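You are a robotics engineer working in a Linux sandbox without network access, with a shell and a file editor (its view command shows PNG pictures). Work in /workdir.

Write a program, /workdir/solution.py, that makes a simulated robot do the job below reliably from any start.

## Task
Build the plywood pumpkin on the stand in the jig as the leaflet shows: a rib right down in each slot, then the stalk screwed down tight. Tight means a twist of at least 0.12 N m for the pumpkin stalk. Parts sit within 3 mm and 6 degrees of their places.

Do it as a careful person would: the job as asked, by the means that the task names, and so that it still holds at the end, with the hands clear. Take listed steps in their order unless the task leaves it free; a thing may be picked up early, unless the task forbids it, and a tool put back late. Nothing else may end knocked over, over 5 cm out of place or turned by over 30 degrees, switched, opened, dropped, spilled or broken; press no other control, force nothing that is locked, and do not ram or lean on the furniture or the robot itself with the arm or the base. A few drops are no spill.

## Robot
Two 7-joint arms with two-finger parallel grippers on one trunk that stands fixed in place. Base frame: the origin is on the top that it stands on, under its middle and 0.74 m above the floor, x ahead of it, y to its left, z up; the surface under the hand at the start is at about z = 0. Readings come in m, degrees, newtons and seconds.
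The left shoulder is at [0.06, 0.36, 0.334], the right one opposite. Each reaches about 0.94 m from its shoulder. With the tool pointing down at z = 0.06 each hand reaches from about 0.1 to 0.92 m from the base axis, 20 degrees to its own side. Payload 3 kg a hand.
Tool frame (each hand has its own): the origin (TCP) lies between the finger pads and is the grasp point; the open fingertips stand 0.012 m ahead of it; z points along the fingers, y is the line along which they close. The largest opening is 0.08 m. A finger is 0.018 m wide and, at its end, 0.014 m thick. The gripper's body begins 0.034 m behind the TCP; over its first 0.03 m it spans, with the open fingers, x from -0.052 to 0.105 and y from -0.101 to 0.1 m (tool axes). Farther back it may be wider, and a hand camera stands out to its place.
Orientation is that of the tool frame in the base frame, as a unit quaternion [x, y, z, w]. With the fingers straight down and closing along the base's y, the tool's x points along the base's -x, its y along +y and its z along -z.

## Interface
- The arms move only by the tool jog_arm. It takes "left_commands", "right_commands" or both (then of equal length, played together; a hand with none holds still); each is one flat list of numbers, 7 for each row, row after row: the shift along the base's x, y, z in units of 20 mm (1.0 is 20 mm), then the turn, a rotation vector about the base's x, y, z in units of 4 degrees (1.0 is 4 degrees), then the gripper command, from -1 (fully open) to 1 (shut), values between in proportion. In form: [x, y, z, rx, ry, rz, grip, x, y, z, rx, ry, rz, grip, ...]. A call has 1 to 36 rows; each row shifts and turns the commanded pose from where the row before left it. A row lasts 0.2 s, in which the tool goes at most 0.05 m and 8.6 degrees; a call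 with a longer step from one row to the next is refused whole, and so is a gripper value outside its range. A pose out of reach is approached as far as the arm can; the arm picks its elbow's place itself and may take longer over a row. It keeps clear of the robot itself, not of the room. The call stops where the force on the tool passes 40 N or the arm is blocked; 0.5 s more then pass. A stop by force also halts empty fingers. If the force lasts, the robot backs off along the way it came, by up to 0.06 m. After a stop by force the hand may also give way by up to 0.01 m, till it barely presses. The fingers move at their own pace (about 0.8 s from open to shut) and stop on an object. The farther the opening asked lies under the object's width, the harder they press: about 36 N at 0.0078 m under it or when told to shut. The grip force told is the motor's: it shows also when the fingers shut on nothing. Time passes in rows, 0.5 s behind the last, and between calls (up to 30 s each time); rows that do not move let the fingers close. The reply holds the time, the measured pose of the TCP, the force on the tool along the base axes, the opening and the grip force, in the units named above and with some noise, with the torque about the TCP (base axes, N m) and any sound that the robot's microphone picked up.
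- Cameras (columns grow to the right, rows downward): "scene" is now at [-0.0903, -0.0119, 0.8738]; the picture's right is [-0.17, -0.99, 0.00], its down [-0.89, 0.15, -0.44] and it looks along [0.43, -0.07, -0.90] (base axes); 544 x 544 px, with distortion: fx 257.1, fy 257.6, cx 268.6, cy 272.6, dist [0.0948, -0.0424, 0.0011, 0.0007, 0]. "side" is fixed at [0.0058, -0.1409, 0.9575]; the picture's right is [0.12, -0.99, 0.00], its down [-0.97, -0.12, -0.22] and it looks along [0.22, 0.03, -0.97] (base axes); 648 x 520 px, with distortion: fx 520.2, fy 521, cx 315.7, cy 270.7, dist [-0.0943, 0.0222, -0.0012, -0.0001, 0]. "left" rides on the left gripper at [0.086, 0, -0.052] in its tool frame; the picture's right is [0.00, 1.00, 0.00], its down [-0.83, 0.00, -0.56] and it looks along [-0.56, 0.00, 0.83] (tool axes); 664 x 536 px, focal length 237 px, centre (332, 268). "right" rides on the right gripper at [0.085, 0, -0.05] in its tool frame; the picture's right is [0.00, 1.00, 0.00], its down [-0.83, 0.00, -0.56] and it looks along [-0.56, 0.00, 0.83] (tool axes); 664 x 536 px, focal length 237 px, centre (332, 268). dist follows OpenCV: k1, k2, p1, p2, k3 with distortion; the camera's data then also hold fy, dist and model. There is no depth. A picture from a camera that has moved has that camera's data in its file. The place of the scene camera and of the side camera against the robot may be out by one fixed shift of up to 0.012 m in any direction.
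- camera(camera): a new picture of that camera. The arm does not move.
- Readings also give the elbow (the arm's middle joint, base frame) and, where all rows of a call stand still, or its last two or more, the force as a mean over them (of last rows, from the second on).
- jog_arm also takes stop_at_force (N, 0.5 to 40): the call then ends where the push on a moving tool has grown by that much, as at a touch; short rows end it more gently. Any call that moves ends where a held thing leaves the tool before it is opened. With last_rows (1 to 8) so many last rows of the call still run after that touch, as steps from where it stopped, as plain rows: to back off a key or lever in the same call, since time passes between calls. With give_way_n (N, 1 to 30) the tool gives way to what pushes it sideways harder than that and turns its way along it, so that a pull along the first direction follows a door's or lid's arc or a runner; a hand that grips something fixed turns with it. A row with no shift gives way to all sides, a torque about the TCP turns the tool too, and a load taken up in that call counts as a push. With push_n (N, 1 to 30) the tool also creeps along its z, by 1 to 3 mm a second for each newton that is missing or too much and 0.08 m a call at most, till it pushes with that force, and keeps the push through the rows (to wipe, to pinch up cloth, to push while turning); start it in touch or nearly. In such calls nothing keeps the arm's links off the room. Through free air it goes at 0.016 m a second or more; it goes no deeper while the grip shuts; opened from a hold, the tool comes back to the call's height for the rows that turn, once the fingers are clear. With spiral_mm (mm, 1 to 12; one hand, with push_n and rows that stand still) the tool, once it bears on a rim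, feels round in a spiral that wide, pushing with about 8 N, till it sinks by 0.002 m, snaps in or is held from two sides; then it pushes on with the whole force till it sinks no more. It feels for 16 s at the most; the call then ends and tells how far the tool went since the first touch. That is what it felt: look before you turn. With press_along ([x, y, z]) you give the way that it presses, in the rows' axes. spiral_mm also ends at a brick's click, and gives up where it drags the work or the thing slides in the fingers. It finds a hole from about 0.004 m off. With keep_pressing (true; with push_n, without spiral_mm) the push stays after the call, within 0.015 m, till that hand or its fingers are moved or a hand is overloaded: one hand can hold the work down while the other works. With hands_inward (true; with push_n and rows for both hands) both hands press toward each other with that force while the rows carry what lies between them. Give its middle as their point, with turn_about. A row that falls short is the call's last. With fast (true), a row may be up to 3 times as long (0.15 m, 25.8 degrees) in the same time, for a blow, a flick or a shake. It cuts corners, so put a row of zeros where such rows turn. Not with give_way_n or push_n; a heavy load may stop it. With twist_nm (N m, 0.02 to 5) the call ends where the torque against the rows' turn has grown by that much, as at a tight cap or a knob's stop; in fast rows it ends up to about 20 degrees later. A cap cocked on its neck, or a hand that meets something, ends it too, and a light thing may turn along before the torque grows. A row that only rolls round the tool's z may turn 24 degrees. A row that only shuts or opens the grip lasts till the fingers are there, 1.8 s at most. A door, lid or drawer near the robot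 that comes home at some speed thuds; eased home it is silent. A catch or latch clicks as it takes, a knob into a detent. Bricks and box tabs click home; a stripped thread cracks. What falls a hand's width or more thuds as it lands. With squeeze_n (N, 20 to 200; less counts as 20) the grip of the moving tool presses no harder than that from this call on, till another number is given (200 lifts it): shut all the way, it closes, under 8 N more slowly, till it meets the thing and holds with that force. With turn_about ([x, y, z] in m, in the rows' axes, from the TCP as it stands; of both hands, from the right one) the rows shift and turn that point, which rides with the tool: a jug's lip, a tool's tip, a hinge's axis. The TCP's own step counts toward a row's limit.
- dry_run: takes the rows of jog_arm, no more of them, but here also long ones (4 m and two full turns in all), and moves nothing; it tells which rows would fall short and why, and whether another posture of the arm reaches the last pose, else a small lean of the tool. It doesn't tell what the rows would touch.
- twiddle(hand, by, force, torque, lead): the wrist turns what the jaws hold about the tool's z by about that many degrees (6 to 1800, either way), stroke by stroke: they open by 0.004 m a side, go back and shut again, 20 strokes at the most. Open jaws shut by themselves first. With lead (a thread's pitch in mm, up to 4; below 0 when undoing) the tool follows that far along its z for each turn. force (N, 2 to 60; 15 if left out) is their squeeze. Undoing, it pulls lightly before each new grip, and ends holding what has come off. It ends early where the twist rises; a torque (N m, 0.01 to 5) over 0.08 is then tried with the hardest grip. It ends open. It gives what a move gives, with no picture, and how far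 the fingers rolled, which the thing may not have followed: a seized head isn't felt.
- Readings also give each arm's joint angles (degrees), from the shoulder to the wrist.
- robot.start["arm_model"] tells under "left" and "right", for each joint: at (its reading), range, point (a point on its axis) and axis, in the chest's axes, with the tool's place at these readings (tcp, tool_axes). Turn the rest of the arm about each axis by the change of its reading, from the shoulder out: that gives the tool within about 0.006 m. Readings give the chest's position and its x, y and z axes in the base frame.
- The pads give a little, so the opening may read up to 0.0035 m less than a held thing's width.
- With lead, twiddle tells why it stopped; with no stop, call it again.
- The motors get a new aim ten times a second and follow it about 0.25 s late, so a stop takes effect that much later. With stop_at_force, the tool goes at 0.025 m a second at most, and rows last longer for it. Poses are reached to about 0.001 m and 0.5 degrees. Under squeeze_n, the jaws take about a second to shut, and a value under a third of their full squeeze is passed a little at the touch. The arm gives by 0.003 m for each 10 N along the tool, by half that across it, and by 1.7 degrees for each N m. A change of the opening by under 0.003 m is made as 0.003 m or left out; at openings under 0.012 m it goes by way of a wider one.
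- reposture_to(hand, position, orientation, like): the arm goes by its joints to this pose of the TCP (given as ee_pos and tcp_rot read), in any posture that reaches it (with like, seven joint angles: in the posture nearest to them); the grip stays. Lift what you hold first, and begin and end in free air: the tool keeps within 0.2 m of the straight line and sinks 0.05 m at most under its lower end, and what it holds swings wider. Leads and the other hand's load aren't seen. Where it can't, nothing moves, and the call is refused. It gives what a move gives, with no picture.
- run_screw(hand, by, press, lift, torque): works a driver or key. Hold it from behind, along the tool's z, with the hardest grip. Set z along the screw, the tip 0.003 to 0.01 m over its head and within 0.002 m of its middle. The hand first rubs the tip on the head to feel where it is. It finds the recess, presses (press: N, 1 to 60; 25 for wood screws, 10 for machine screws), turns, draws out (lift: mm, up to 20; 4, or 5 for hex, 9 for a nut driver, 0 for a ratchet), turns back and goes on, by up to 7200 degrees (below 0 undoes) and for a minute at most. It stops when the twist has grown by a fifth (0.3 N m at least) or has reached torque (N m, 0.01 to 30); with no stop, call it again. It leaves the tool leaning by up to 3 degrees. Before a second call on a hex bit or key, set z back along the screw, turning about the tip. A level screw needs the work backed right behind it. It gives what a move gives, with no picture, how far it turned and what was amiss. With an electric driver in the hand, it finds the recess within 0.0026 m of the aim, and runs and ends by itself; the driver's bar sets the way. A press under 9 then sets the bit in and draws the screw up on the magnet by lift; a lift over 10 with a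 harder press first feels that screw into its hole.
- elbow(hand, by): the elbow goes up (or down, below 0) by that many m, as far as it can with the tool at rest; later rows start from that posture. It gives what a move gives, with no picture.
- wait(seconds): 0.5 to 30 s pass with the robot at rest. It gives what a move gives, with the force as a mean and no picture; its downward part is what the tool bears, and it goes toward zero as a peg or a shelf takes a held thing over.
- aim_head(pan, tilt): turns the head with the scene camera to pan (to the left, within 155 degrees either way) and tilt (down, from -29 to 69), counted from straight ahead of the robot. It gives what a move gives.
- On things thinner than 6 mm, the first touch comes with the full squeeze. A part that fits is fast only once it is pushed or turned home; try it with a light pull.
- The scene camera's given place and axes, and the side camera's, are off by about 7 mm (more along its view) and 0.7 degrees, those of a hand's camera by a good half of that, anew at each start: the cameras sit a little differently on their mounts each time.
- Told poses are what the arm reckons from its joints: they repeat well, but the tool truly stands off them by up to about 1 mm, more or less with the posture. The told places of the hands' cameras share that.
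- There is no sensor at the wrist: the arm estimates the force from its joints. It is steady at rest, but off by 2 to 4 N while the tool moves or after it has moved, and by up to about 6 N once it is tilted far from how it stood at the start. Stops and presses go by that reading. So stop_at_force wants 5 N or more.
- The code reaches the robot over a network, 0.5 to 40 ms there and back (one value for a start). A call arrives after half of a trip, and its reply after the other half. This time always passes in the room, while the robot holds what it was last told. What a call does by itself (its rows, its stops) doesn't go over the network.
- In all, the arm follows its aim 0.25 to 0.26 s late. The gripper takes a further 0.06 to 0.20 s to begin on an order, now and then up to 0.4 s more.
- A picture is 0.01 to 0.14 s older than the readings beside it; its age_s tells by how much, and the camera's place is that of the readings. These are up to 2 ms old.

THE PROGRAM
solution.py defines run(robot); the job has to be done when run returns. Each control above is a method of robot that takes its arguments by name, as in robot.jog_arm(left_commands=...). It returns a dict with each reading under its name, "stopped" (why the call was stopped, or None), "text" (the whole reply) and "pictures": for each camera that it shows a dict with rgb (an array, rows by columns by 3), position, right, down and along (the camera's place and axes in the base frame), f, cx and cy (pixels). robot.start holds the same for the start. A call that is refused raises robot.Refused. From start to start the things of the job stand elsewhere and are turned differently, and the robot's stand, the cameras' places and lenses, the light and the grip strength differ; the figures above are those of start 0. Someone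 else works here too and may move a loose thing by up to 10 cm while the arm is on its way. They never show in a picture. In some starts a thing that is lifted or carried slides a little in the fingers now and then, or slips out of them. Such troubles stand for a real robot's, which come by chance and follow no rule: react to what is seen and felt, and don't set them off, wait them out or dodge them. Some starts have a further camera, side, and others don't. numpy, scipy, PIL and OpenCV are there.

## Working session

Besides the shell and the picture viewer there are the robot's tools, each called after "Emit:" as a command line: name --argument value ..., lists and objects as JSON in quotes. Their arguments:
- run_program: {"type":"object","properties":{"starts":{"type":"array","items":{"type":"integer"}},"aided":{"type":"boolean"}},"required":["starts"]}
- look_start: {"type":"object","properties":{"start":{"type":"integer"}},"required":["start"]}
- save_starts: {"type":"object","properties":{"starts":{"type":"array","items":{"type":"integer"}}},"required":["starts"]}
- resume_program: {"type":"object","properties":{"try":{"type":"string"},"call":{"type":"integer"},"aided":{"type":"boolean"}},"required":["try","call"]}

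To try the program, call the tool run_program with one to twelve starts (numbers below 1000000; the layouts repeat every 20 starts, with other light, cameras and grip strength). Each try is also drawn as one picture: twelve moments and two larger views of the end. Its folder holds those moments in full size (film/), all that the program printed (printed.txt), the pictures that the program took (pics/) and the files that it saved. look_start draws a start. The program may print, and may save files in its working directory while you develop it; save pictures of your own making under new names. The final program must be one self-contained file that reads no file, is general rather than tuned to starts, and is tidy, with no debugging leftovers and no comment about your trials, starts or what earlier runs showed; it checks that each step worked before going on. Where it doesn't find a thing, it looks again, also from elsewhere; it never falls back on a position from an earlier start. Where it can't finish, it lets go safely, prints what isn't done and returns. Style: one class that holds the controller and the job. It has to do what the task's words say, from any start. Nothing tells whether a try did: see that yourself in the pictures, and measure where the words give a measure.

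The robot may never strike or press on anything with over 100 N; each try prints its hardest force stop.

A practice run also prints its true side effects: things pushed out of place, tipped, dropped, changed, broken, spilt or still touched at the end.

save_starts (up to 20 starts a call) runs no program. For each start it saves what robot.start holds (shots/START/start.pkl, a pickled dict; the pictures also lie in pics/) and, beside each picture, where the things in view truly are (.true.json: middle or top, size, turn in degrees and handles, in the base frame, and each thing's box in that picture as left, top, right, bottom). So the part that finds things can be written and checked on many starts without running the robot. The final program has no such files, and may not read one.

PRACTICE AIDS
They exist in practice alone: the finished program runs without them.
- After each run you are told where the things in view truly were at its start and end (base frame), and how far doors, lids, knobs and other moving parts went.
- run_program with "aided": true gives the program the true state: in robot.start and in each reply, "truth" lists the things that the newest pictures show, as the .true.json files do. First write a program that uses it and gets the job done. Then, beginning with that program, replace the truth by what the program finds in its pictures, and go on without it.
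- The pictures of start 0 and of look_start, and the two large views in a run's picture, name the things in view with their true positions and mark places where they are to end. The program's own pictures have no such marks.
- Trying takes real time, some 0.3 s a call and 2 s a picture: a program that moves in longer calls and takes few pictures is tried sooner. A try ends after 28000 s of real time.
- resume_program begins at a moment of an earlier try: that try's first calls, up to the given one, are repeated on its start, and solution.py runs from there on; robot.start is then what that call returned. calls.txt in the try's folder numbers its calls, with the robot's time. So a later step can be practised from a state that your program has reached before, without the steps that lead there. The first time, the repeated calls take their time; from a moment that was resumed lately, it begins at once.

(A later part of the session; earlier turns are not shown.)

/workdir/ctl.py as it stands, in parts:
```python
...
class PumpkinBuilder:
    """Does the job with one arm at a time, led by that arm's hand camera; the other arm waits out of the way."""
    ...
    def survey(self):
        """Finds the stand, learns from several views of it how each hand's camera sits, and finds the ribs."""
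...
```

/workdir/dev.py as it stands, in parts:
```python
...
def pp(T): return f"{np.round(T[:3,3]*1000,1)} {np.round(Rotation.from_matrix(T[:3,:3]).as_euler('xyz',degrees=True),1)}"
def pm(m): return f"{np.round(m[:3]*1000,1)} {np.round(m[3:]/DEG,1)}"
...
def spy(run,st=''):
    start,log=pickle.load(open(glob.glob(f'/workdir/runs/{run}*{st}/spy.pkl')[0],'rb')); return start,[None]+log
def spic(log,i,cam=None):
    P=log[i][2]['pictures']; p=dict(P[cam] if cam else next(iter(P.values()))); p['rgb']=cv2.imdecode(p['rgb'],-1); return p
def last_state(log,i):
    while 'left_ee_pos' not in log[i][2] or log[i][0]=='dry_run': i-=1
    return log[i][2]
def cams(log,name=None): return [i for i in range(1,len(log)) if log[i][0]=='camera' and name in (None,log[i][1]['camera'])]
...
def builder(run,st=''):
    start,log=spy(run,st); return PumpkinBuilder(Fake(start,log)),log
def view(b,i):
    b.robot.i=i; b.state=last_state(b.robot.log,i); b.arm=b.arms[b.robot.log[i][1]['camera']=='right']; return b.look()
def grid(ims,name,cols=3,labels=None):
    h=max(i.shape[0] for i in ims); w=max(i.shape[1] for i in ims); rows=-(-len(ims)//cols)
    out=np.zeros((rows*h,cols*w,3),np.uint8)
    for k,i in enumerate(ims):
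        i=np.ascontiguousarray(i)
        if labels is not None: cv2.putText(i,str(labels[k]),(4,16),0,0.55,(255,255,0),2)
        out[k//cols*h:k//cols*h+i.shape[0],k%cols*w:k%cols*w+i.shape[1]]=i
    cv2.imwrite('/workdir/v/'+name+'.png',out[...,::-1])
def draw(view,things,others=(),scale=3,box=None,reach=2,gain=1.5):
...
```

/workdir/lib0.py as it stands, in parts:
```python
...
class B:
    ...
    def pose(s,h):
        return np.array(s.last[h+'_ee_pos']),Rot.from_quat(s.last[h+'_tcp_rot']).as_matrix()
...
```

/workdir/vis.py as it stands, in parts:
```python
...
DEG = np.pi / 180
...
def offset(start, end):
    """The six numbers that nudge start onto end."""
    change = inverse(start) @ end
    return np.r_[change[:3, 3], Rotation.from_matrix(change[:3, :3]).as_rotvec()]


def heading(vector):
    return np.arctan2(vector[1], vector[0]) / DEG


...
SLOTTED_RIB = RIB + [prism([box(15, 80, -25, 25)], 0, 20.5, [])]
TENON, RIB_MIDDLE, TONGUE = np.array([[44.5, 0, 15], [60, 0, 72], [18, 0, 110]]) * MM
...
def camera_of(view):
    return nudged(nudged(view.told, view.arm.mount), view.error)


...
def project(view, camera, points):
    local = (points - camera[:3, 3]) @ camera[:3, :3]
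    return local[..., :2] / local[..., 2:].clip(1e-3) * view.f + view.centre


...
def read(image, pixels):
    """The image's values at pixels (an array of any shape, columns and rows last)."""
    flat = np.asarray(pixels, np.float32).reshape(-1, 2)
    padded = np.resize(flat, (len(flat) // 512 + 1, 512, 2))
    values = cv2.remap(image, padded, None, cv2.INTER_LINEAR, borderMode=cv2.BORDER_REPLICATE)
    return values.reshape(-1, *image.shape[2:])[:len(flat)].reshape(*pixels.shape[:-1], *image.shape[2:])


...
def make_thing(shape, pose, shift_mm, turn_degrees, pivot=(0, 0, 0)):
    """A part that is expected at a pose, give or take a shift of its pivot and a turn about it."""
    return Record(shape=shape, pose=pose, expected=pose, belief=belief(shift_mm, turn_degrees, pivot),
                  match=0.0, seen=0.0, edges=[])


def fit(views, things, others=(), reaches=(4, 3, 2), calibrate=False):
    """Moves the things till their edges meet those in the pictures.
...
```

Emit:
run_program --starts '[8,2,3,4]' --aided true

```text
start 8: the program ran to its end; ended at 176 s after 126 calls; force stops 0; side effects: none; picture: runs/011_start8/film.png
truly, at the start (base frame, m): pumpkin rib middle [0.25, 0.051, 0.067], turned 90.0 degrees; pumpkin rib middle [0.315, 0.051, 0.067], turned 90.0 degrees; pumpkin rib middle [0.38, 0.051, 0.067], turned 90.0 degrees; pumpkin rib middle [0.25, -0.321, 0.067], turned -90.0 degrees; pumpkin rib middle [0.315, -0.321, 0.067], turned -90.0 degrees; pumpkin rib middle [0.38, -0.321, 0.067], turned -90.0 degrees; pumpkin stalk middle [0.067, -0.179, 0.021], turned 42.0 degrees; pumpkin leaflet middle [0.542, -0.126, 0.133], turned -86.0 degrees; slotted oak stand middle [0.315, -0.135, 0.064], turned -90.0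 degrees; bow-tie wedge middle [0.345, 0.2, 0.007], turned -20.0 degrees
truly, at the end (base frame, m): pumpkin rib middle [0.273, -0.109, 0.067], turned 150.0 degrees; pumpkin rib middle [0.316, -0.084, 0.067], turned 90.0 degrees; pumpkin rib middle [0.359, -0.11, 0.067], turned 30.0 degrees; pumpkin rib middle [0.25, -0.321, 0.067], turned -90.0 degrees; pumpkin rib middle [0.316, -0.185, 0.067], turned -90.0 degrees; pumpkin rib middle [0.36, -0.159, 0.067], turned -30.0 degrees; pumpkin stalk middle [0.067, -0.179, 0.021], turned 42.0 degrees; slotted oak stand middle [0.316, -0.134, 0.064], turned -90.0 degrees; pumpkin leaflet middle [0.542, -0.126, 0.133], turned -86.0 degrees; bow-tie wedge middle [0.345, 0.2, 0.007], turned -20.0 degrees; bow-tie wedge middle [0.275, 0.2, 0.007], turned -120.0 degrees
Stopped: no rib is left within reach
Not done: 1 slots are without a rib; the stalk is not screwed down tight.
[]

start 2: the program ran to its end; ended at 278 s after 239 calls; force stops 0; side effects: none; picture: runs/011_start2/film.png
truly, at the start (base frame, m): pumpkin rib middle [0.3, 0.051, 0.067], turned 90.0 degrees; pumpkin rib middle [0.365, 0.051, 0.067], turned 90.0 degrees; pumpkin rib middle [0.43, 0.051, 0.067], turned 90.0 degrees; pumpkin rib middle [0.3, -0.321, 0.067], turned -90.0 degrees; pumpkin rib middle [0.365, -0.321, 0.067], turned -90.0 degrees; pumpkin rib middle [0.43, -0.321, 0.067], turned -90.0 degrees; pumpkin stalk middle [0.176, -0.257, 0.021], turned -142.0 degrees; pumpkin leaflet middle [0.589, -0.212, 0.133], turned -86.0 degrees; slotted oak stand middle [0.365, -0.135, 0.064], turned -90.0 degrees; bow-tie wedge middle [0.395, 0.2, 0.007], turned -20.0 degrees
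truly, at the end (base frame, m): pumpkin rib middle [0.323, -0.11, 0.067], turned 150.0 degrees; pumpkin rib middle [0.365, -0.085, 0.067], turned 90.0 degrees; pumpkin rib middle [0.409, -0.11, 0.067], turned 31.0 degrees; pumpkin rib middle [0.323, -0.161, 0.067], turned -150.0 degrees; pumpkin rib middle [0.366, -0.186, 0.067], turned -90.0 degrees; pumpkin rib middle [0.409, -0.161, 0.067], turned -30.0 degrees; pumpkin stalk middle [0.465, -0.112, 0.019], turned -25.0 degrees; slotted oak stand middle [0.366, -0.135, 0.064], turned -90.0 degrees; pumpkin leaflet middle [0.589, -0.212, 0.133], turned -86.0 degrees; bow-tie wedge middle [0.395, 0.2, 0.007], turned -20.0 degrees; bow-tie wedge middle [0.325, 0.2, 0.007], turned -120.0 degrees
Stopped: the stalk did not take on the stud
Not done: 0 slots are without a rib; the stalk is not screwed down tight.
[]

start 3: the program ran to its end; ended at 167 s after 113 calls; force stops 0; side effects: none; picture: runs/011_start3/film.png
truly, at the start (base frame, m): pumpkin rib middle [0.3, 0.051, 0.067], turned 90.0 degrees; pumpkin rib middle [0.365, 0.051, 0.067], turned 90.0 degrees; pumpkin rib middle [0.43, 0.051, 0.067], turned 90.0 degrees; pumpkin rib middle [0.3, -0.321, 0.067], turned -90.0 degrees; pumpkin rib middle [0.365, -0.321, 0.067], turned -90.0 degrees; pumpkin rib middle [0.43, -0.321, 0.067], turned -90.0 degrees; pumpkin stalk middle [0.126, -0.123, 0.021], turned 130.0 degrees; pumpkin leaflet middle [0.59, -0.116, 0.133], turned -85.0 degrees; bow-tie wedge middle [0.395, 0.2, 0.007], turned -20.0 degrees; slotted oak stand middle [0.365, -0.135, 0.064], turned -90.0 degrees; grooved frame rail middle [0.36, 0.27, 0.011], turned 0.0 degrees; bow-tie wedge middle [0.325, 0.2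, 0.007], turned -120.0 degrees; grooved frame rail middle [0.36, 0.34, 0.011], turned 0.0 degrees
truly, at the end (base frame, m): pumpkin rib middle [0.321, -0.11, 0.067], turned 150.0 degrees; pumpkin rib middle [0.364, -0.084, 0.067], turned 91.0 degrees; pumpkin rib middle [0.408, -0.109, 0.067], turned 30.0 degrees; pumpkin rib middle [0.3, -0.321, 0.067], turned -90.0 degrees; pumpkin rib middle [0.365, -0.185, 0.067], turned -89.0 degrees; pumpkin rib middle [0.408, -0.159, 0.067], turned -30.0 degrees; pumpkin stalk middle [0.126, -0.123, 0.021], turned 130.0 degrees; slotted oak stand middle [0.364, -0.135, 0.064], turned -90.0 degrees; pumpkin leaflet middle [0.59, -0.116, 0.133], turned -85.0 degrees
Stopped: a rib could not be gripped
Not done: 1 slots are without a rib; the stalk is not screwed down tight.
[]

start 4: the program ran to its end; ended at 200 s after 133 calls; force stops 0; side effects: none; picture: runs/011_start4/film.png
truly, at the start (base frame, m): pumpkin rib middle [0.3, 0.051, 0.067], turned 90.0 degrees; pumpkin rib middle [0.365, 0.051, 0.067], turned 90.0 degrees; pumpkin rib middle [0.43, 0.051, 0.067], turned 90.0 degrees; pumpkin rib middle [0.3, -0.321, 0.067], turned -90.0 degrees; pumpkin rib middle [0.365, -0.321, 0.067], turned -90.0 degrees; pumpkin rib middle [0.43, -0.321, 0.067], turned -90.0 degrees; pumpkin stalk middle [0.185, -0.217, 0.021], turned -120.0 degrees; pumpkin leaflet middle [0.571, -0.176, 0.133], turned -90.0 degrees; slotted oak stand middle [0.365, -0.135, 0.064], turned -90.0 degrees; bow-tie wedge middle [0.395, 0.2, 0.007], turned -20.0 degrees
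truly, at the end (base frame, m): pumpkin rib middle [0.321, -0.111, 0.067], turned 150.0 degrees; pumpkin rib middle [0.364, -0.085, 0.067], turned 90.0 degrees; pumpkin rib middle [0.408, -0.11, 0.067], turned 30.0 degrees; pumpkin rib middle [0.259, -0.421, 0.004], turned 1.0 degrees; pumpkin rib middle [0.365, -0.186, 0.067], turned -90.0 degrees; pumpkin rib middle [0.408, -0.161, 0.067], turned -30.0 degrees; pumpkin stalk middle [0.235, -0.181, 0.018], turned -22.0 degrees; slotted oak stand middle [0.364, -0.136, 0.064], turned -90.0 degrees; pumpkin leaflet middle [0.571, -0.176, 0.133], turned -90.0 degrees
Stopped: the stalk did not take on the stud
Not done: 1 slots are without a rib; the stalk is not screwed down tight.
['LOST 210']
```

```bash
cd /workdir; grep -E '^    (survey|plan|gap|SPIRAL|carry|check|LOST|SLID|NOT|stalk|end|twid)' runs/011_start8/trace.txt | cut -c1-170; grep -c 'dry no' runs/011_start*/trace.txt
```

```text
    survey [-0.5  0.3  7. ] [-0.3  0.   0.1] [ 314.9 -135.3    0. ] [-0.   0.   0.3] [0.91, 0.97, 0.96, 0.95, 0.95, 0.95, 0.97] [  67.7 -180.3    0.1] [-0.1 -0.1 31.2]
    survey [ 2.5  1.5 -1.2] [-0.1 -0.1  0.2] [ 314.8 -134.9    0. ] [-0. -0.  0.] [0.92, 0.96, 0.94, 0.91, 0.96, 0.94, 0.98]
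    plan 30 right [ 49.   0. 112.] [180.   0. 180.] 18.2
    carry 1
    gap 0.1 [[-0.0, -0.7], [0.1, -0.3]]
    check 30 [ 0.1 -0.2  0.5] 0.92 60
    plan 90 right [ 49.   0. 112.] [180.   0. 180.] 13.6
    carry 1
    gap 0.1 [[0.9, -0.4], [0.6, -0.5]]
    check 90 [ 0.1 -0.   0.8] 0.91 61
    plan 150 right [ 49.   0. 112.] [180.   0. 180.] 19.7
    carry 1
    gap 0.2 [[0.3, -0.8], [-0.1, -0.1]]
    check 150 [0.1 0.1 0.8] 0.89 93
    plan 330 left [ 49.   0. 112.] [180.   0. 180.] 19.3
    carry 1
    gap -0.1 [[0.9, 0.1], [0.6, 0.2]]
    check 330 [0.2 0.1 0.7] 0.88 60
    plan 270 left [ 49.   0. 112.] [180.   0. 180.] 13.6
    carry 1
    gap -0.5 [[0.3, 0.4], [0.1, 0.6]]
    check 270 [ 0.2  0.1 -0.6] 0.88 60
runs/011_start2/trace.txt:30
runs/011_start3/trace.txt:0
runs/011_start4/trace.txt:0
runs/011_start8/trace.txt:14
```

```bash
cd /workdir; python - <<'E'
from dev import *
s,L=spy('011','start8')
k=[i for i in range(1,len(L)) if L[i][0]=='dry_run' and 'every' not in L[i][2]['text']]
for i in k[:2]+k[-2:]: print(i,L[i][2]['text'][:420])
print(last_state(L,k[0])['left_joint angles'])
E
echo; grep -v 'dry no' runs/011_start3/trace.txt | tail -22 | cut -c1-200; echo;  grep -v 'dry no' runs/011_start4/trace.txt | awk '/plan 210/,0' | cut -c1-220
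```

```text
101 left hand would fall short: row 3 (row 3: the arm would meet the robot's body; short by 0.006 m and 0.0 degrees; another posture of the arm reaches the last pose)
102 left hand would fall short: row 1, 2, 3 (row 1: the arm would meet the other arm; short by 0.01 m and 1.0 degrees; another posture of the arm reaches the last pose)
123 right hand would fall short: row 2, 3, 4, 5, 6, 7 (row 2: joint 2, 4 at its end (1 is at the shoulder); short by 0.095 m and 12.0 degrees; another posture of the arm reaches the last pose)
124 right hand would fall short: row 2, 3, 4, 5, 6, 7 (row 2: joint 2, 4 at its end (1 is at the shoulder); short by 0.103 m and 14.0 degrees; another posture of the arm reaches the last pose)
[72.8, 21.2, -8.3, 115.9, 4.4, 43.1, -28.3]

    stand [-1.6 -0.2  0. ] [-0.   0.1  0.9] 0.83 290
99 jogl t158.1 [ 364.8 -183.4  112.3] w0.0081 F[0.6, 0.0, 1.8] ['stop_at_force'] ['row 15 : the force on the tool changed by as much as was ask'] | rib [-1  0 45] z[0.009, 0.125] y-89.0 t0
    gap -0.2 [[0.1, 0.5], [0.1, 0.2]]
100 jogl t159.2 [ 364.8 -183.4  112.2] w0.0241 F[0.7, 0.0, 1.3] [] [] | rib [-1  0 45] z[0.009, 0.125] y-89.0 t0
101 jogl t160.5 [ 365.  -183.2  170.6] w0.0241 F[-0.6, -1.5, 1.7] [] [] 
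102 cam
    stand [ 0.3  0.1 -0.2] [-0.  0.  0.] 0.88 311
    check 270 [0.1 0.1 0.3] 0.89 59
    plan 210 left [ 49.   0. 112.] [180.   0. 180.] 18.3
104 jogl t162.5 [ 301.7 -320.7  161.1] w0.0241 F[0.3, -1.2, -1.2] [] [] 
105 cam
    pre [-1.  -0.7  0. ] [-0.1  0.  -0.2] 0.5
    plan 210 left [ 49.   0. 112.] [180.   0. 180.] 18.3
107 jogl t163.7 [ 302.2 -319.6  161.8] w0.0241 F[1.0, -2.8, 1.0] [] [] 
108 cam
    pre [-0.7 -0.9  0.1] [-0.1  0.1 -0.2] 0.43
    plan 210 left [ 49.   0. 112.] [180.   0. 180.] 18.3
110 jogl t164.8 [ 302.4 -320.6  161.8] w0.0241 F[1.0, -1.7, 0.0] [] [] 
111 cam
    pre [-0.   0.2  0. ] [ 0.1  0.  -0.2] 0.48
112 jogl t165.8 [ 302.4 -320.6  161.9] w0.0499 F[0.9, -2.2, 0.0] [] [] 
113 jogl t167.1 [ 301.5 -320.4  279.3] w0.0499 F[1.0, -1.2, -0.5] [] [] 

    plan 210 left [ 49.   0. 112.] [180.   0. 180.] 18.1
103 jogl t158.2 [ 300.6 -320.4  161.5] w0.0241 F[-0.5, 0.8, 0.2] [] [] 
104 cam
    pre [ 0.5 -0.   0.1] [-0.   0.1  0.1] 0.93
105 jogl t161.0 [ 300.3 -320.3  112.3] w0.0241 F[-0.1, 0.8, -0.6] ['stop_at_force'] [] | rib [-1  0 45] z[0.009, 0.125] y-90.0 t0
106 jogl t162.1 [ 300.4 -320.3  112.3] w0.0082 F[-0.5, 0.5, -0.6] [] [] | rib [-1  0 45] z[0.009, 0.125] y-90.0 t0
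107 cam
    grip [-0.4  0.2  0.6] [-0.4  0.  -0.6] 0.96 0.92
108 jogl t163.3 [ 300.1 -320.3  137.4] w0.002 F[1.9, 0.5, -1.6] [] [] | rib [-43   0  75] z[0.0, 0.124] y-90.0 t59
109 cam
    LOST 210
110 jogl t164.8 [ 300.1 -320.3  137.3] w0.0796 F[2.0, 0.6, -1.6] [] [] 
111 jogl t169.5 [ 300.  -250.   299.5] w0.0796 F[0.3, 0.9, -1.2] [] [] 
112 cam
113 jogl t172.7 [ 300.3 -250.   299.9] w0.0796 F[0.8, 3.5, 0.2] [] [] 
114 cam
115 jogl t175.8 [ 300.  -250.1  299.8] w0.0796 F[0.7, -0.1, -0.7] [] [] 
116 cam
117 jogl t181.0 [ 201.4 -216.2  290.6] w0.0796 F[1.1, 0.7, -0.7] [] [] 
118 cam
119 jogl t183.9 [ 200.4 -215.4  290.5] w0.0796 F[2.4, 1.2, 1.1] [] ['left hand out of reach, approached as far as the arm can: ro'] 
120 cam
    stalk at [ 184.7 -216.3    0.1] [ 0.  -0.  -8.6] 0.91
    stalk plan 0 -119.99999999999999
122 jogl t186.1 [ 184.2 -216.   158.3] w0.0439 F[1.7, -0.9, -2.1] [] [] 
123 cam
    stalk near ('[ 185.  -216.4    0.2] [ 0.  -0.   0.9]', 0.84)
124 jogl t190.1 [ 184.2 -216.7   78.5] w0.0439 F[0.2, 1.1, 0.3] ['stop_at_force'] [] 
125 cam
    stalk near ('[ 184.7 -216.6    0.4] [  0.1  -0.1 -10.8]', 0.88)
126 jogl t192.9 [ 184.2 -216.4   27.7] w0.0439 F[1.0, -0.2, -1.4] ['stop_at_force'] [] 
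127 jogl t194.0 [ 184.4 -216.5   27.9] w0.0235 F[0.0, 1.3, -0.8] [] [] | stalk [ 0 -1  7] z[0.0, 0.042] y-120.0 t0
128 jogl t195.3 [ 185.  -216.7   57.3] w0.0235 F[1.7, 1.8, -1.6] [] [] | stalk [1 0 6] z[0.03, 0.072] y-120.0 t0
129 cam
    held stalk [ 0.6  0.1 27.1] [-179.9    0.    68.3] 0.84
130 jogl t196.9 [ 204.3 -210.6  178.6] w0.0 F[0.9, 0.8, 0.0] [] ['heard: thud', 'row 6 : the held thing left the tool; the commanded pose is '] 
131 cam
132 jogl t198.3 [ 204.3 -210.6  178.4] w0.0503 F[0.7, 1.0, 0.0] [] [] 
133 jogl t199.6 [ 204.7 -210.5  280.4] w0.0503 F[1.4, 0.7, -0.6] [] [] 
```

```bash
cd /workdir; grep -v 'dry no' runs/011_start2/trace.txt | awk '/stalk at/,0' | grep -v ' cam$' | cut -c1-200 | head -60
```

```text
    stalk at [ 175.4 -257.    -0.1] [-0.1  0.  26.6] 0.92
    stalk plan -12 -109.99999999999999
152 jogl t166.8 [ 185.2 -231.5  156.2] w0.0439 F[1.6, 1.1, 0.8] [] [] 
    stalk near ('[ 175.6 -256.8    0.1] [-0. -0. 30.]', 0.9)
154 jogl t170.6 [ 178.2 -247.5   79.5] w0.0439 F[2.2, 1.4, -2.5] ['stop_at_force'] [] 
    stalk near ('[ 175.5 -257.     0.2] [-0.   0.  37.8]', 0.89)
156 jogl t173.3 [ 176.5 -257.    30.1] w0.0439 F[1.3, 0.6, -0.4] ['stop_at_force'] [] 
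157 jogl t174.4 [ 176.5 -257.    30.2] w0.0235 F[1.3, 0.5, -0.5] [] [] | stalk [2 0 9] z[0.0, 0.042] y-142.0 t0
158 jogl t175.5 [ 178.1 -250.5   58.7] w0.0235 F[1.9, 0.7, -2.0] [] [] | stalk [1 0 9] z[0.029, 0.071] y-142.0 t0
    held stalk [ 6.5  0.  29.2] [-171.6    8.8   43.4] 0.85
161 jogl t178.7 [201.6 -92.8  42.5] w0.0235 F[2.1, 2.1, -0.7] [] [] | stalk [1 0 8] z[0.012, 0.055] y-81.0 t0
162 jogl t181.2 [201.3 -92.6  30.2] w0.0235 F[0.2, 1.6, 3.9] ['stop_at_force'] ['row 8 : the force on the tool changed by as much as was aske'] | stalk [1 0 9] z[0.0, 0.042] y-82.0 t0
163 jogl t182.5 [201.2 -92.6  30.2] w0.0437 F[0.9, -1.2, -1.7] [] [] 
164 jogl t183.5 [193.3 -82.2  88.7] w0.0437 F[2.3, -1.7, -2.7] [] [] 
165 jogl t188.8 [201.6 -90.6 290.1] w0.0437 F[2.4, 1.4, -1.9] [] [] 
167 jogl t191.7 [202.  -92.2 290.7] w0.0437 F[0.7, 0.6, -1.6] [] [] 
    stalk at [201.3 -93.1  -0.1] [  0.   -0.1 -22.7] 0.89
    stalk plan 0 -30.0
170 jogl t194.9 [200.9 -93.  157.4] w0.0437 F[1.7, -1.0, 1.0] [] [] 
    stalk near ('[201.  -93.    0.1] [  0.   -0.  -33.1]', 0.83)
172 jogl t198.7 [200.9 -92.6  77.3] w0.0437 F[1.6, 2.2, -0.5] ['stop_at_force'] [] 
    stalk near None
174 jogl t199.6 [200.5 -92.8 127.1] w0.0437 F[1.5, 0.7, -1.3] [] [] 
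175 jogl t205.3 [201.3 -92.9 289.9] w0.0437 F[1.7, 0.8, -0.2] [] [] 
177 jogl t208.3 [200.2 -93.3 290.3] w0.0437 F[0.8, 0.8, -1.3] [] [] 
    stalk at [254.  -28.4   0.1] [ -0.   -0.  -20.9] 0.88
    stalk plan 0 -60.0
180 jogl t210.6 [254.5 -27.5 158.4] w0.0437 F[1.6, 1.3, -1.0] [] [] 
    stalk near ('[254.1 -28.9   0.2] [ -0.    0.  -24.7]', 0.84)
182 jogl t214.6 [254.4 -29.7  77.7] w0.0437 F[2.2, 1.0, -1.0] ['stop_at_force'] [] 
    stalk near ('[254.4 -28.2   0.3] [  0.    0.  -24.8]', 0.85)
184 jogl t217.2 [254.3 -28.9  29. ] w0.0437 F[0.9, 0.8, -0.1] ['stop_at_force'] [] 
185 jogl t218.1 [254.6 -28.7  28.9] w0.0228 F[1.9, 0.8, -1.0] [] [] | stalk [1 0 8] z[0.0, 0.042] y-76.0 t0
186 jogl t219.4 [254.7 -28.6  59.1] w0.0228 F[2.9, 1.4, -1.5] [] [] | stalk [1 0 8] z[0.03, 0.072] y-76.0 t0
    held stalk [ 0.7  0.1 28.6] [-180.     0.2  140.5] 0.9
188 jogl t222.0 [ 320.4 -109.   179.5] w0.0228 F[3.3, 1.3, -2.9] [] ['left hand out of reach, approached as far as the arm can: ro'] | stalk [0 0 8] z[0.15, 0.193] y-93.0 t0
    held stalk [ 0.7  0.1 28.5] [180.    0.3 140.3] 0.8
    stand [-0.6  0.2  0.2] [ 0.  -0.  -0.2] 0.81 195
    foot [-44.8  26.8 150.5]
190 jogl t222.8 [ 322.7 -109.3  179.3] w0.0228 F[1.8, 1.0, -1.9] [] ['left hand out of reach, approached as far as the arm can: ro'] | stalk [ 0 -1  8] z[0.15, 0.193] y-93.0 t0
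    held stalk [ 0.7  0.1 28.5] [179.9   0.3 139.8] 0.81
    stand [ 0.3 -0.2  0.1] [ 0.   0.  -0.1] 0.88 187
    foot [-42.9  26.6 150.2]
192 jogl t223.6 [ 324.5 -109.5  178.7] w0.0228 F[-0.3, 0.4, -2.2] [] ['left hand out of reach, approached as far as the arm can: ro'] | stalk [1 0 8] z[0.15, 0.192] y-93.0 t0
    held stalk [ 0.7  0.1 28.5] [180.    0.3 140.2] 0.77
    stand [0.1 0.2 0.1] [0.  0.  0.2] 0.9 186
    foot [-41.2  26.4 149.5]
194 jogl t224.4 [ 326.9 -109.9  177.6] w0.0228 F[1.0, 0.8, -2.2] [] ['left hand out of reach, approached as far as the arm can: ro'] | stalk [0 0 8] z[0.149, 0.191] y-94.0 t0
    held stalk [ 0.7  0.1 28.5] [180.    0.3 138.9] 0.79
    stand [-0.   0.1  0. ] [ 0.  -0.   0.1] 0.91 185
    foot [-38.7  25.9 148.3]
196 jogl t232.3 [ 377.3 -116.   162.4] w0.0228 F[1.8, 0.6, -1.5] ['stop_at_force'] [] | stalk [0 0 7] z[0.132, 0.177] y-96.0 t2
197 jogl t233.0 [ 377.2 -116.   162.3] w0.0228 F[1.7, 0.7, -1.5] ['stop_at_force'] [] | stalk [0 0 7] z[0.132, 0.177] y-96.0 t2
    ON [ 12.   18.8 133.1]
198 jogl t234.5 [ 379.3 -116.3  154.8] w0.0228 F[0.6, 0.9, 6.3] ['push_n', 'turn_about'] ['left hand out of reach, approached as far as the arm can: ro'] | stalk [ 0 -1  8] z[0.125, 0.17] y-153.0 t3
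    turned [ 13.9  18.2 125.6]
199 jogl t235.4 [ 380.4 -115.   154.8] w0.0228 F[3.5, -0.7, 2.4] ['push_n', 'turn_about'] ['left hand out of reach, approached as far as the arm can: ro'] | stalk [0 0 8] z[0.125, 0.17] y-164.0 t3
    turned [ 15.   19.4 125.6]
    held stalk [ 0.7  0.  28.6] [179.9   0.1 140.5] 0.8
    turned, seen [ 14.9  19.5 125.5]
```

```bash
cd /workdir; cat >> dev.py <<'E'
def joints(L,lo=1,hi=None,by=20):
    last={}
    for i in range(lo,hi or len(L)):
        n,k,r=L[i]
        if n in('jog_arm','twiddle','reposture_to','elbow'):
            h=k.get('hand') or ('left' if 'left_commands' in k else 'right'); q=np.array(r[h+'_joint angles'])
            if h not in last or np.abs(q-last[h]).max()>by:
                R=Rotation.from_quat(r[h+'_tcp_rot']).as_matrix(); last[h]=q
                print(i,h[0],np.round(np.array(r[h+'_ee_pos'])*1000).astype(int),int(heading(-R[:,0])),'lean',int(np.arccos(min(1,-R[2,2]))/DEG),q.round().astype(int),np.round(r[h+'_elbow'],2),[l[:150] for l in r['text'].split('\n') if 'reach' in l])
E
python - <<'E'
from dev import *
s,L=spy('011','start2'); joints(L,60,200)
print(s['arm_model']['right'])
s,L=spy('011','start8'); joints(L,1,102)
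b,L3=builder('011','start3')
grid([spic(L3,i)['rgb'][:445] for i in (105,111)]+[cv2.imread('shots/8/pics/000_scene.png')[...,::-1][:445], cv2.imread('runs/011_start8/film/'+sorted(__import__('os').listdir('runs/011_start8/film'))[9])[...,::-1][:445,:664]],'a',2)
E
```

```text
60 r [299  50 136] 90 lean 0 [ 25  10  34 142 -10  30 -23] [ 0.15 -0.27  0.63] []
63 r [ 322 -111  138] 149 lean 0 [  18   -9   27  163    9   25 -113] [ 0.07 -0.32  0.66] []
71 r [ 432 -320  162] -89 lean 0 [-42 -16  53 160  24  33  79] [ 0.07 -0.28  0.65] []
79 r [ 409 -161  138] -30 lean 0 [-32  -5  64 156   9  26  53] [ 0.11 -0.3   0.65] []
81 r [ 409 -160  112] -29 lean 0 [-33   6  61 156 -14  22  70] [ 0.16 -0.34  0.64] []
83 r [ 408 -160  170] -29 lean 0 [-27 -14  60 155  22  35  44] [ 0.06 -0.28  0.65] []
85 r [ 320 -390  560] 0 lean 0 [-13 -49   3 126   3 103 -10] [-0.12 -0.31  0.6 ] []
86 l [330  60 360] -48 lean 0 [ 73 -29 -22 141 -12  66  10] [0.06 0.45 0.65] []
88 l [ 365 -322  162] -89 lean 0 [ 75  47 -13  74  11  60 -29] [0.15 0.09 0.49] []
96 l [ 365 -183  137] -89 lean 0 [ 76  28 -17 111  12  42 -37] [0.14 0.15 0.57] []
103 l [ 300 -320  162] -89 lean 0 [ 81  42 -13  84  11  56 -25] [0.12 0.1  0.52] []
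111 l [ 324 -161  138] -149 lean 0 [ 66  22  -3 120   2  38 -88] [0.14 0.18 0.6 ] []
119 l [ 201 -220  291] -102 lean 0 [ 79  10  -3 111   1  58 -26] [0.09 0.23 0.63] ['left hand out of reach, approached as far as the arm can: row 11 (row 11: the arm would meet the other arm; short by 0.0 m and 5.0 degrees)']
152 l [ 185 -232  156] -109 lean 11 [ 77  20   1 123  13  28 -44] [0.1  0.18 0.6 ] []
161 l [202 -93  42] -49 lean 11 [ 93  24 -15 146  16   0  14] [0.07 0.16 0.59] []
165 l [202 -91 290] -167 lean 0 [147 -31 -70 135 -34  61 -70] [0.22 0.37 0.62] []
167 l [202 -92 291] -87 lean 0 [133 -19 -58 136 -19  56   0] [0.15 0.36 0.65] []
170 l [201 -93 157] -29 lean 0 [130   9 -56 142  14  34  33] [0.05 0.24 0.64] []
172 l [201 -93  77] -30 lean 0 [118  23 -40 140  36  26  18] [0.02 0.17 0.6 ] []
175 l [201 -93 290] -167 lean 0 [153 -38 -73 134 -41  66 -65] [0.25 0.37 0.6 ] []
177 l [200 -93 290] -87 lean 0 [140 -22 -64 135 -24  57   3] [0.17 0.36 0.64] []
180 l [254 -28 158] -59 lean 0 [146  -8 -85 149 -15  32  14] [0.14 0.31 0.65] []
182 l [254 -30  78] -60 lean 0 [ 164  -46 -109  143  -72   46   52] [0.32 0.35 0.53] []
188 l [ 320 -109  180] -77 lean 0 [164 -72 -90 123 -75  80  28] [0.37 0.36 0.43] ['left hand out of reach, approached as far as the arm can: row 10 (row 10: joint 1 at its end (1 is at the shoulder); short by 0.007 m and 1.0 degrees)']
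198 l [ 379 -116  155] -137 lean 2 [164 -79 -92 117 -80  81 -38] [0.38 0.37 0.39] ['left hand out of reach, approached as far as the arm can: row 5 (row 5: joint 1 at its end (1 is at the shoulder); short by 0.0 m and 4.0 degrees)']
{'at': [-8.38, -33.66, -0.7, 147.97, -0.66, 65.62, -8.57], 'range': [[-164.0, 164.0], [-99.0, 99.0], [-164.0, 164.0], [6.0, 174.0], [-164.0, 164.0], [-33.0, 179.0], [-209.0, 119.0]], 'point': [[0.06, -0.36, 0.0], [0.06, -0.36, 0.0], [-0.1133, -0.3345, 0.2631], [-0.0455, -0.3455, 0.3088], [0.3338, -0.4048, 0.2258], [0.3338, -0.4048, 0.2258], [0.4209, -0.4185, 0.1189]], 'axis': [[0.0, 0.0, 1.0], [0.1457, 0.9893, 0.0], [-0.5483, 0.0808, 0.8324], [0.1558, 0.9878, 0.0068], [0.9006, -0.1392, -0.4118], [0.1511, 0.9885, -0.0038], [0.0005, -0.0039, -1.0]], 'slides': [False, False, False, False, False, False, False], 'tcp': [0.4209, -0.4189, 0.0189], 'tool_axes': [[-1.0, 0.0021, -0.0005], [0.0021, 1.0, -0.0039], [0.0005, -0.0039, -1.0]]}
1 l [608  28 370] 0 lean 0 [26 15  6 93 -2 72 32] [0.2  0.28 0.62] []
2 r [ 319 -390  561] 0 lean 0 [ -9 -49   1 126   1 102  -8] [-0.12 -0.33  0.6 ] []
3 l [300 -51 359] -90 lean 0 [ 40 -14  19 130   5  64 -34] [0.04 0.34 0.66] []
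5 l [ 340 -128  200] -174 lean 0 [  41   13   20  123   -6   45 -111] [0.15 0.24 0.62] []
7 l [ 327 -108  200] -114 lean 0 [ 46   9  15 128  -4  43 -52] [0.14 0.25 0.63] []
9 l [ 302 -108  199] -57 lean 0 [ 50   7  13 131  -2  42   7] [0.12 0.26 0.64] []
11 l [ 290 -130  200] 0 lean 0 [ 55   9  10 128  -3  43  67] [0.12 0.24 0.63] []
13 l [320 390 560] 0 lean 0 [ 42 -56 -22 125 -19 108  23] [-0.08  0.53  0.57] []
14 r [330 -60 360] 47 lean 0 [ 12 -32  32 141  18  68 -15] [-0.05 -0.34  0.64] []
16 r [ 311 -115  201] -70 lean 0 [-10 -38  60 160  43  50  83] [-0.09 -0.26  0.61] []
18 r [ 292 -131  200] -10 lean 0 [  5 -35  46 166  36  46  29] [-0.08 -0.31  0.62] []
20 r [ 299 -155  200] 45 lean 0 [ 13 -33  33 168  26  43 -23] [-0.06 -0.34  0.64] []
22 r [ 324 -162  200] 101 lean 0 [ 19 -27  21 167  14  40 -75] [-0.02 -0.36  0.65] []
25 r [379  50 162] 89 lean 0 [ 20  12  32 133 -11  37 -30] [ 0.17 -0.27  0.63] []
33 r [ 357 -110  136] 30 lean 0 [ 16  -4  25 159   4  25   8] [ 0.1  -0.31  0.66] []
40 r [314  51 162] 89 lean 0 [ 27   6  31 140  -6  34 -28] [ 0.14 -0.28  0.64] []
48 r [315 -86 136] 89 lean 0 [ 22  -6  27 161   7  25 -48] [ 0.08 -0.31  0.66] []
55 r [250  51 162] 89 lean 0 [ 28   1  37 146  -2  33 -23] [ 0.1  -0.28  0.65] []
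63 r [ 273 -109  136] 149 lean 0 [  30  -14   24  168   13   25 -109] [ 0.04 -0.33  0.66] []
69 r [ 320 -390  561] 0 lean 0 [-26 -50  10 126   8 104 -18] [-0.1  -0.26  0.6 ] []
70 l [330  61 360] -47 lean 0 [ 69 -28 -19 141 -10  66   8] [0.06 0.45 0.65] []
72 l [ 380 -320  162] -89 lean 0 [ 72  48 -10  72   9  61 -29] [0.16 0.09 0.49] []
80 l [ 358 -159  136] -30 lean 0 [ 84  26 -25 116  16  41  19] [0.12 0.16 0.58] []
87 l [ 315 -319  162] -89 lean 0 [ 77  42 -10  82   9  56 -25] [0.13 0.1  0.51] []
95 l [ 315 -184  135] -90 lean 0 [ 72  25  -7 116   4  40 -28] [0.13 0.17 0.59] []
```

View /workdir/v/a.png

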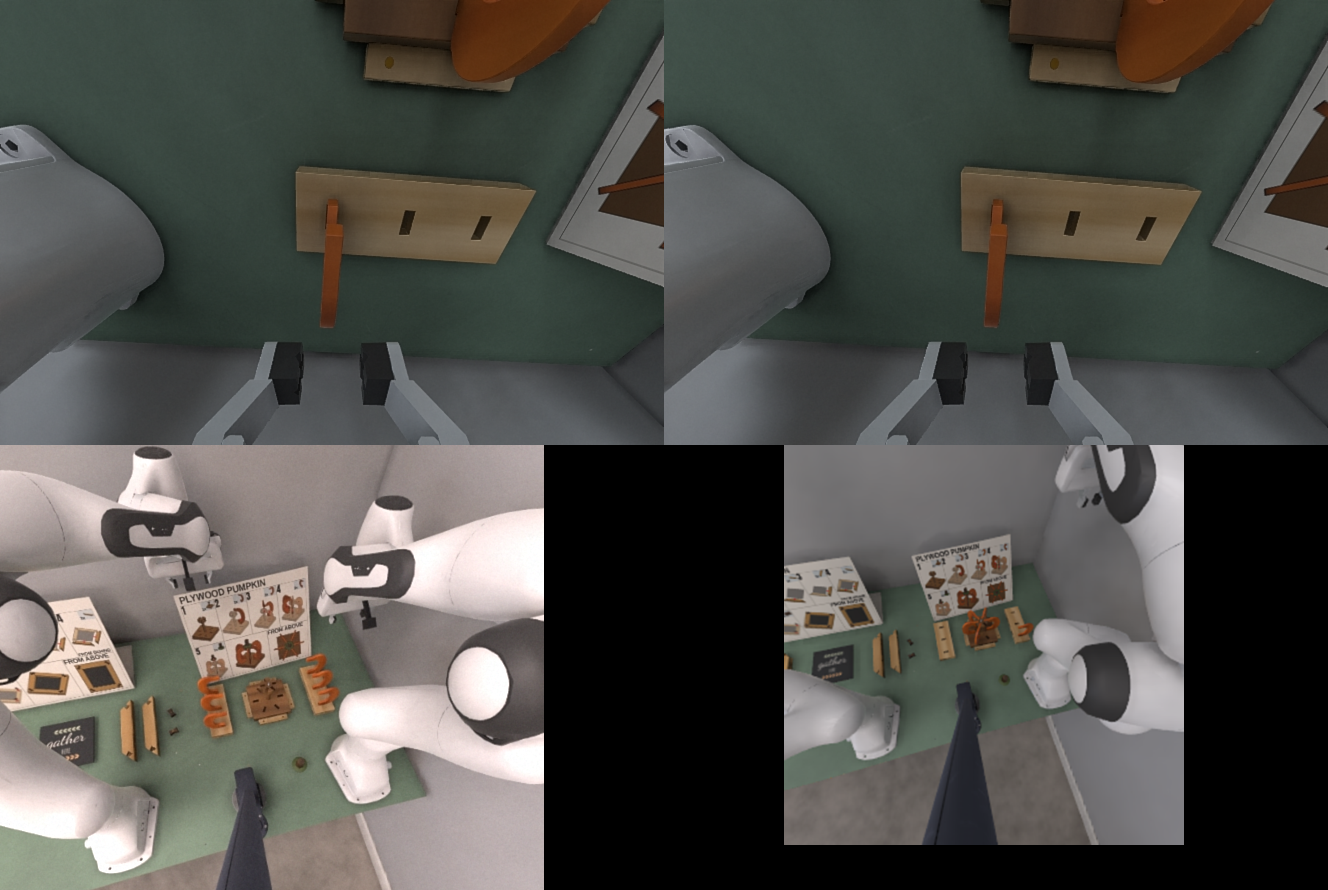

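```bash
cd /workdir
cat >> dev.py <<'E'
def surveyed(run,st=''):
    """replays the survey"""
    b,L=builder(run,st); C=iter(cams(L)); b.all=[]
    def look():
        i=next(C); b.robot.i=i; b.state=last_state(L,i); v=PumpkinBuilder.look(b); b.all.append(v); return v
    b.look=look; b.move=lambda *a,**k: True; b.go=lambda *a,**k: True; b.call=lambda *a,**k: None
    b.survey(); del b.look
    return b,L
def true_rib(L,i): return [t for t in L[i][2]['truth'] if 'rib' in t['name']]
E
cat > t13.py <<'E'
from dev import *
b,L=surveyed('011','start3')
for r in b.racked: print(pp(r.pose))
rib=min(b.racked,key=lambda r:np.linalg.norm(r.pose[:2,3]-[0.3,-0.27]))
ims=[]
for i in (105,):
    v=view(b,i)
    for reaches in ((4,3,2),(8,5,3,2)):
        t=make_thing(SLOTTED_RIB,rib.pose,[1.5,1.5,0.3],[0.5,0.3,0.5],TENON); fit([v],[t],[],reaches=reaches); print(pm(offset(rib.pose,t.pose)),t.match)
        ims.append(draw(v,[t],scale=500))
    ims.append(draw(v,[rib],scale=500))
V=b.all[:10]
xs,ys=np.arange(-0.2,0.9,0.01),np.arange(-0.7,0.7,0.01)
H=np.full((len(xs),len(ys)),0.27)
for z in np.arange(0.26,-0.001,-0.01):
    P=np.stack([*np.meshgrid(xs,ys,indexing='ij'),np.full(H.shape,z)],-1); n=0
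    for v in V:
        if not hasattr(v,'table'):
            l=np.log(cv2.GaussianBlur(v.rgb,(0,0),1)+8)-v.arm.white; v.table=cv2.erode(((l[...,1]-l[...,0]>0.14)&(l[...,1]-l[...,2]>0.03)&(l[...,1]-l[...,2]<0.35)).astype(np.float32)*v.clear,np.ones((3,3)))
        c=camera_of(v); n=n+read(v.table,project(v,c,P))*((P-c[:3,3])@c[:3,2]>0.02)
    H[n>0.9]=z
im=cv2.applyColorMap((H[::-1,::-1]/0.27*255).astype(np.uint8),cv2.COLORMAP_JET)[...,::-1]
ims.append(cv2.resize(im,None,fx=4,fy=4,interpolation=0)); ims.append((V[0].table[...,None]*[255,255,255]).astype(np.uint8)[:,50:610])
grid([np.hstack([cv2.resize(i,(180,500)) for i in ims[:3]])]+ims[3:],'a',3)
E
python t13.py
```

```text
    survey [-0.9  0.2  1.3] [-0.4  0.3 -0.9] [ 365.2 -134.8    0. ] [-0.   0.   0.8] [0.94, 0.95, 0.97, 0.96, 0.95, 0.94, 0.97] [ 126.4 -126.3    0.1] [-0.  -0.   5.2]
    survey [ 0.7 -4.6 -2.3] [-0.2 -0.1 -0.6] [ 364.7 -135.     0. ] [-0.  0. -0.] [0.89, 0.94, 0.43, 0.9, 0.95, 0.91, 0.95]
[ 364.4 -271.1   -0.5] [ -0.1  -0.1 -89.8]
[ 297.5 -271.5   -0.3] [ -0.6  -0.1 -85.9]
[299.7   1.    0.1] [ 0.  -0.  89.9]
[ 429.1 -270.9   -0.4] [ -0.1   0.1 -89.7]
[364.7   1.1   0. ] [-0.  -0.1 89.9]
[429.3   0.7   0.3] [-0.  -0.  89.9]
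[-1.  -0.7  0. ] [-0.1  0.  -0.2] 0.49714428071841665
[-1.  -0.6  0. ] [ 0.2  0.  -0.2] 0.4531631972937399
```

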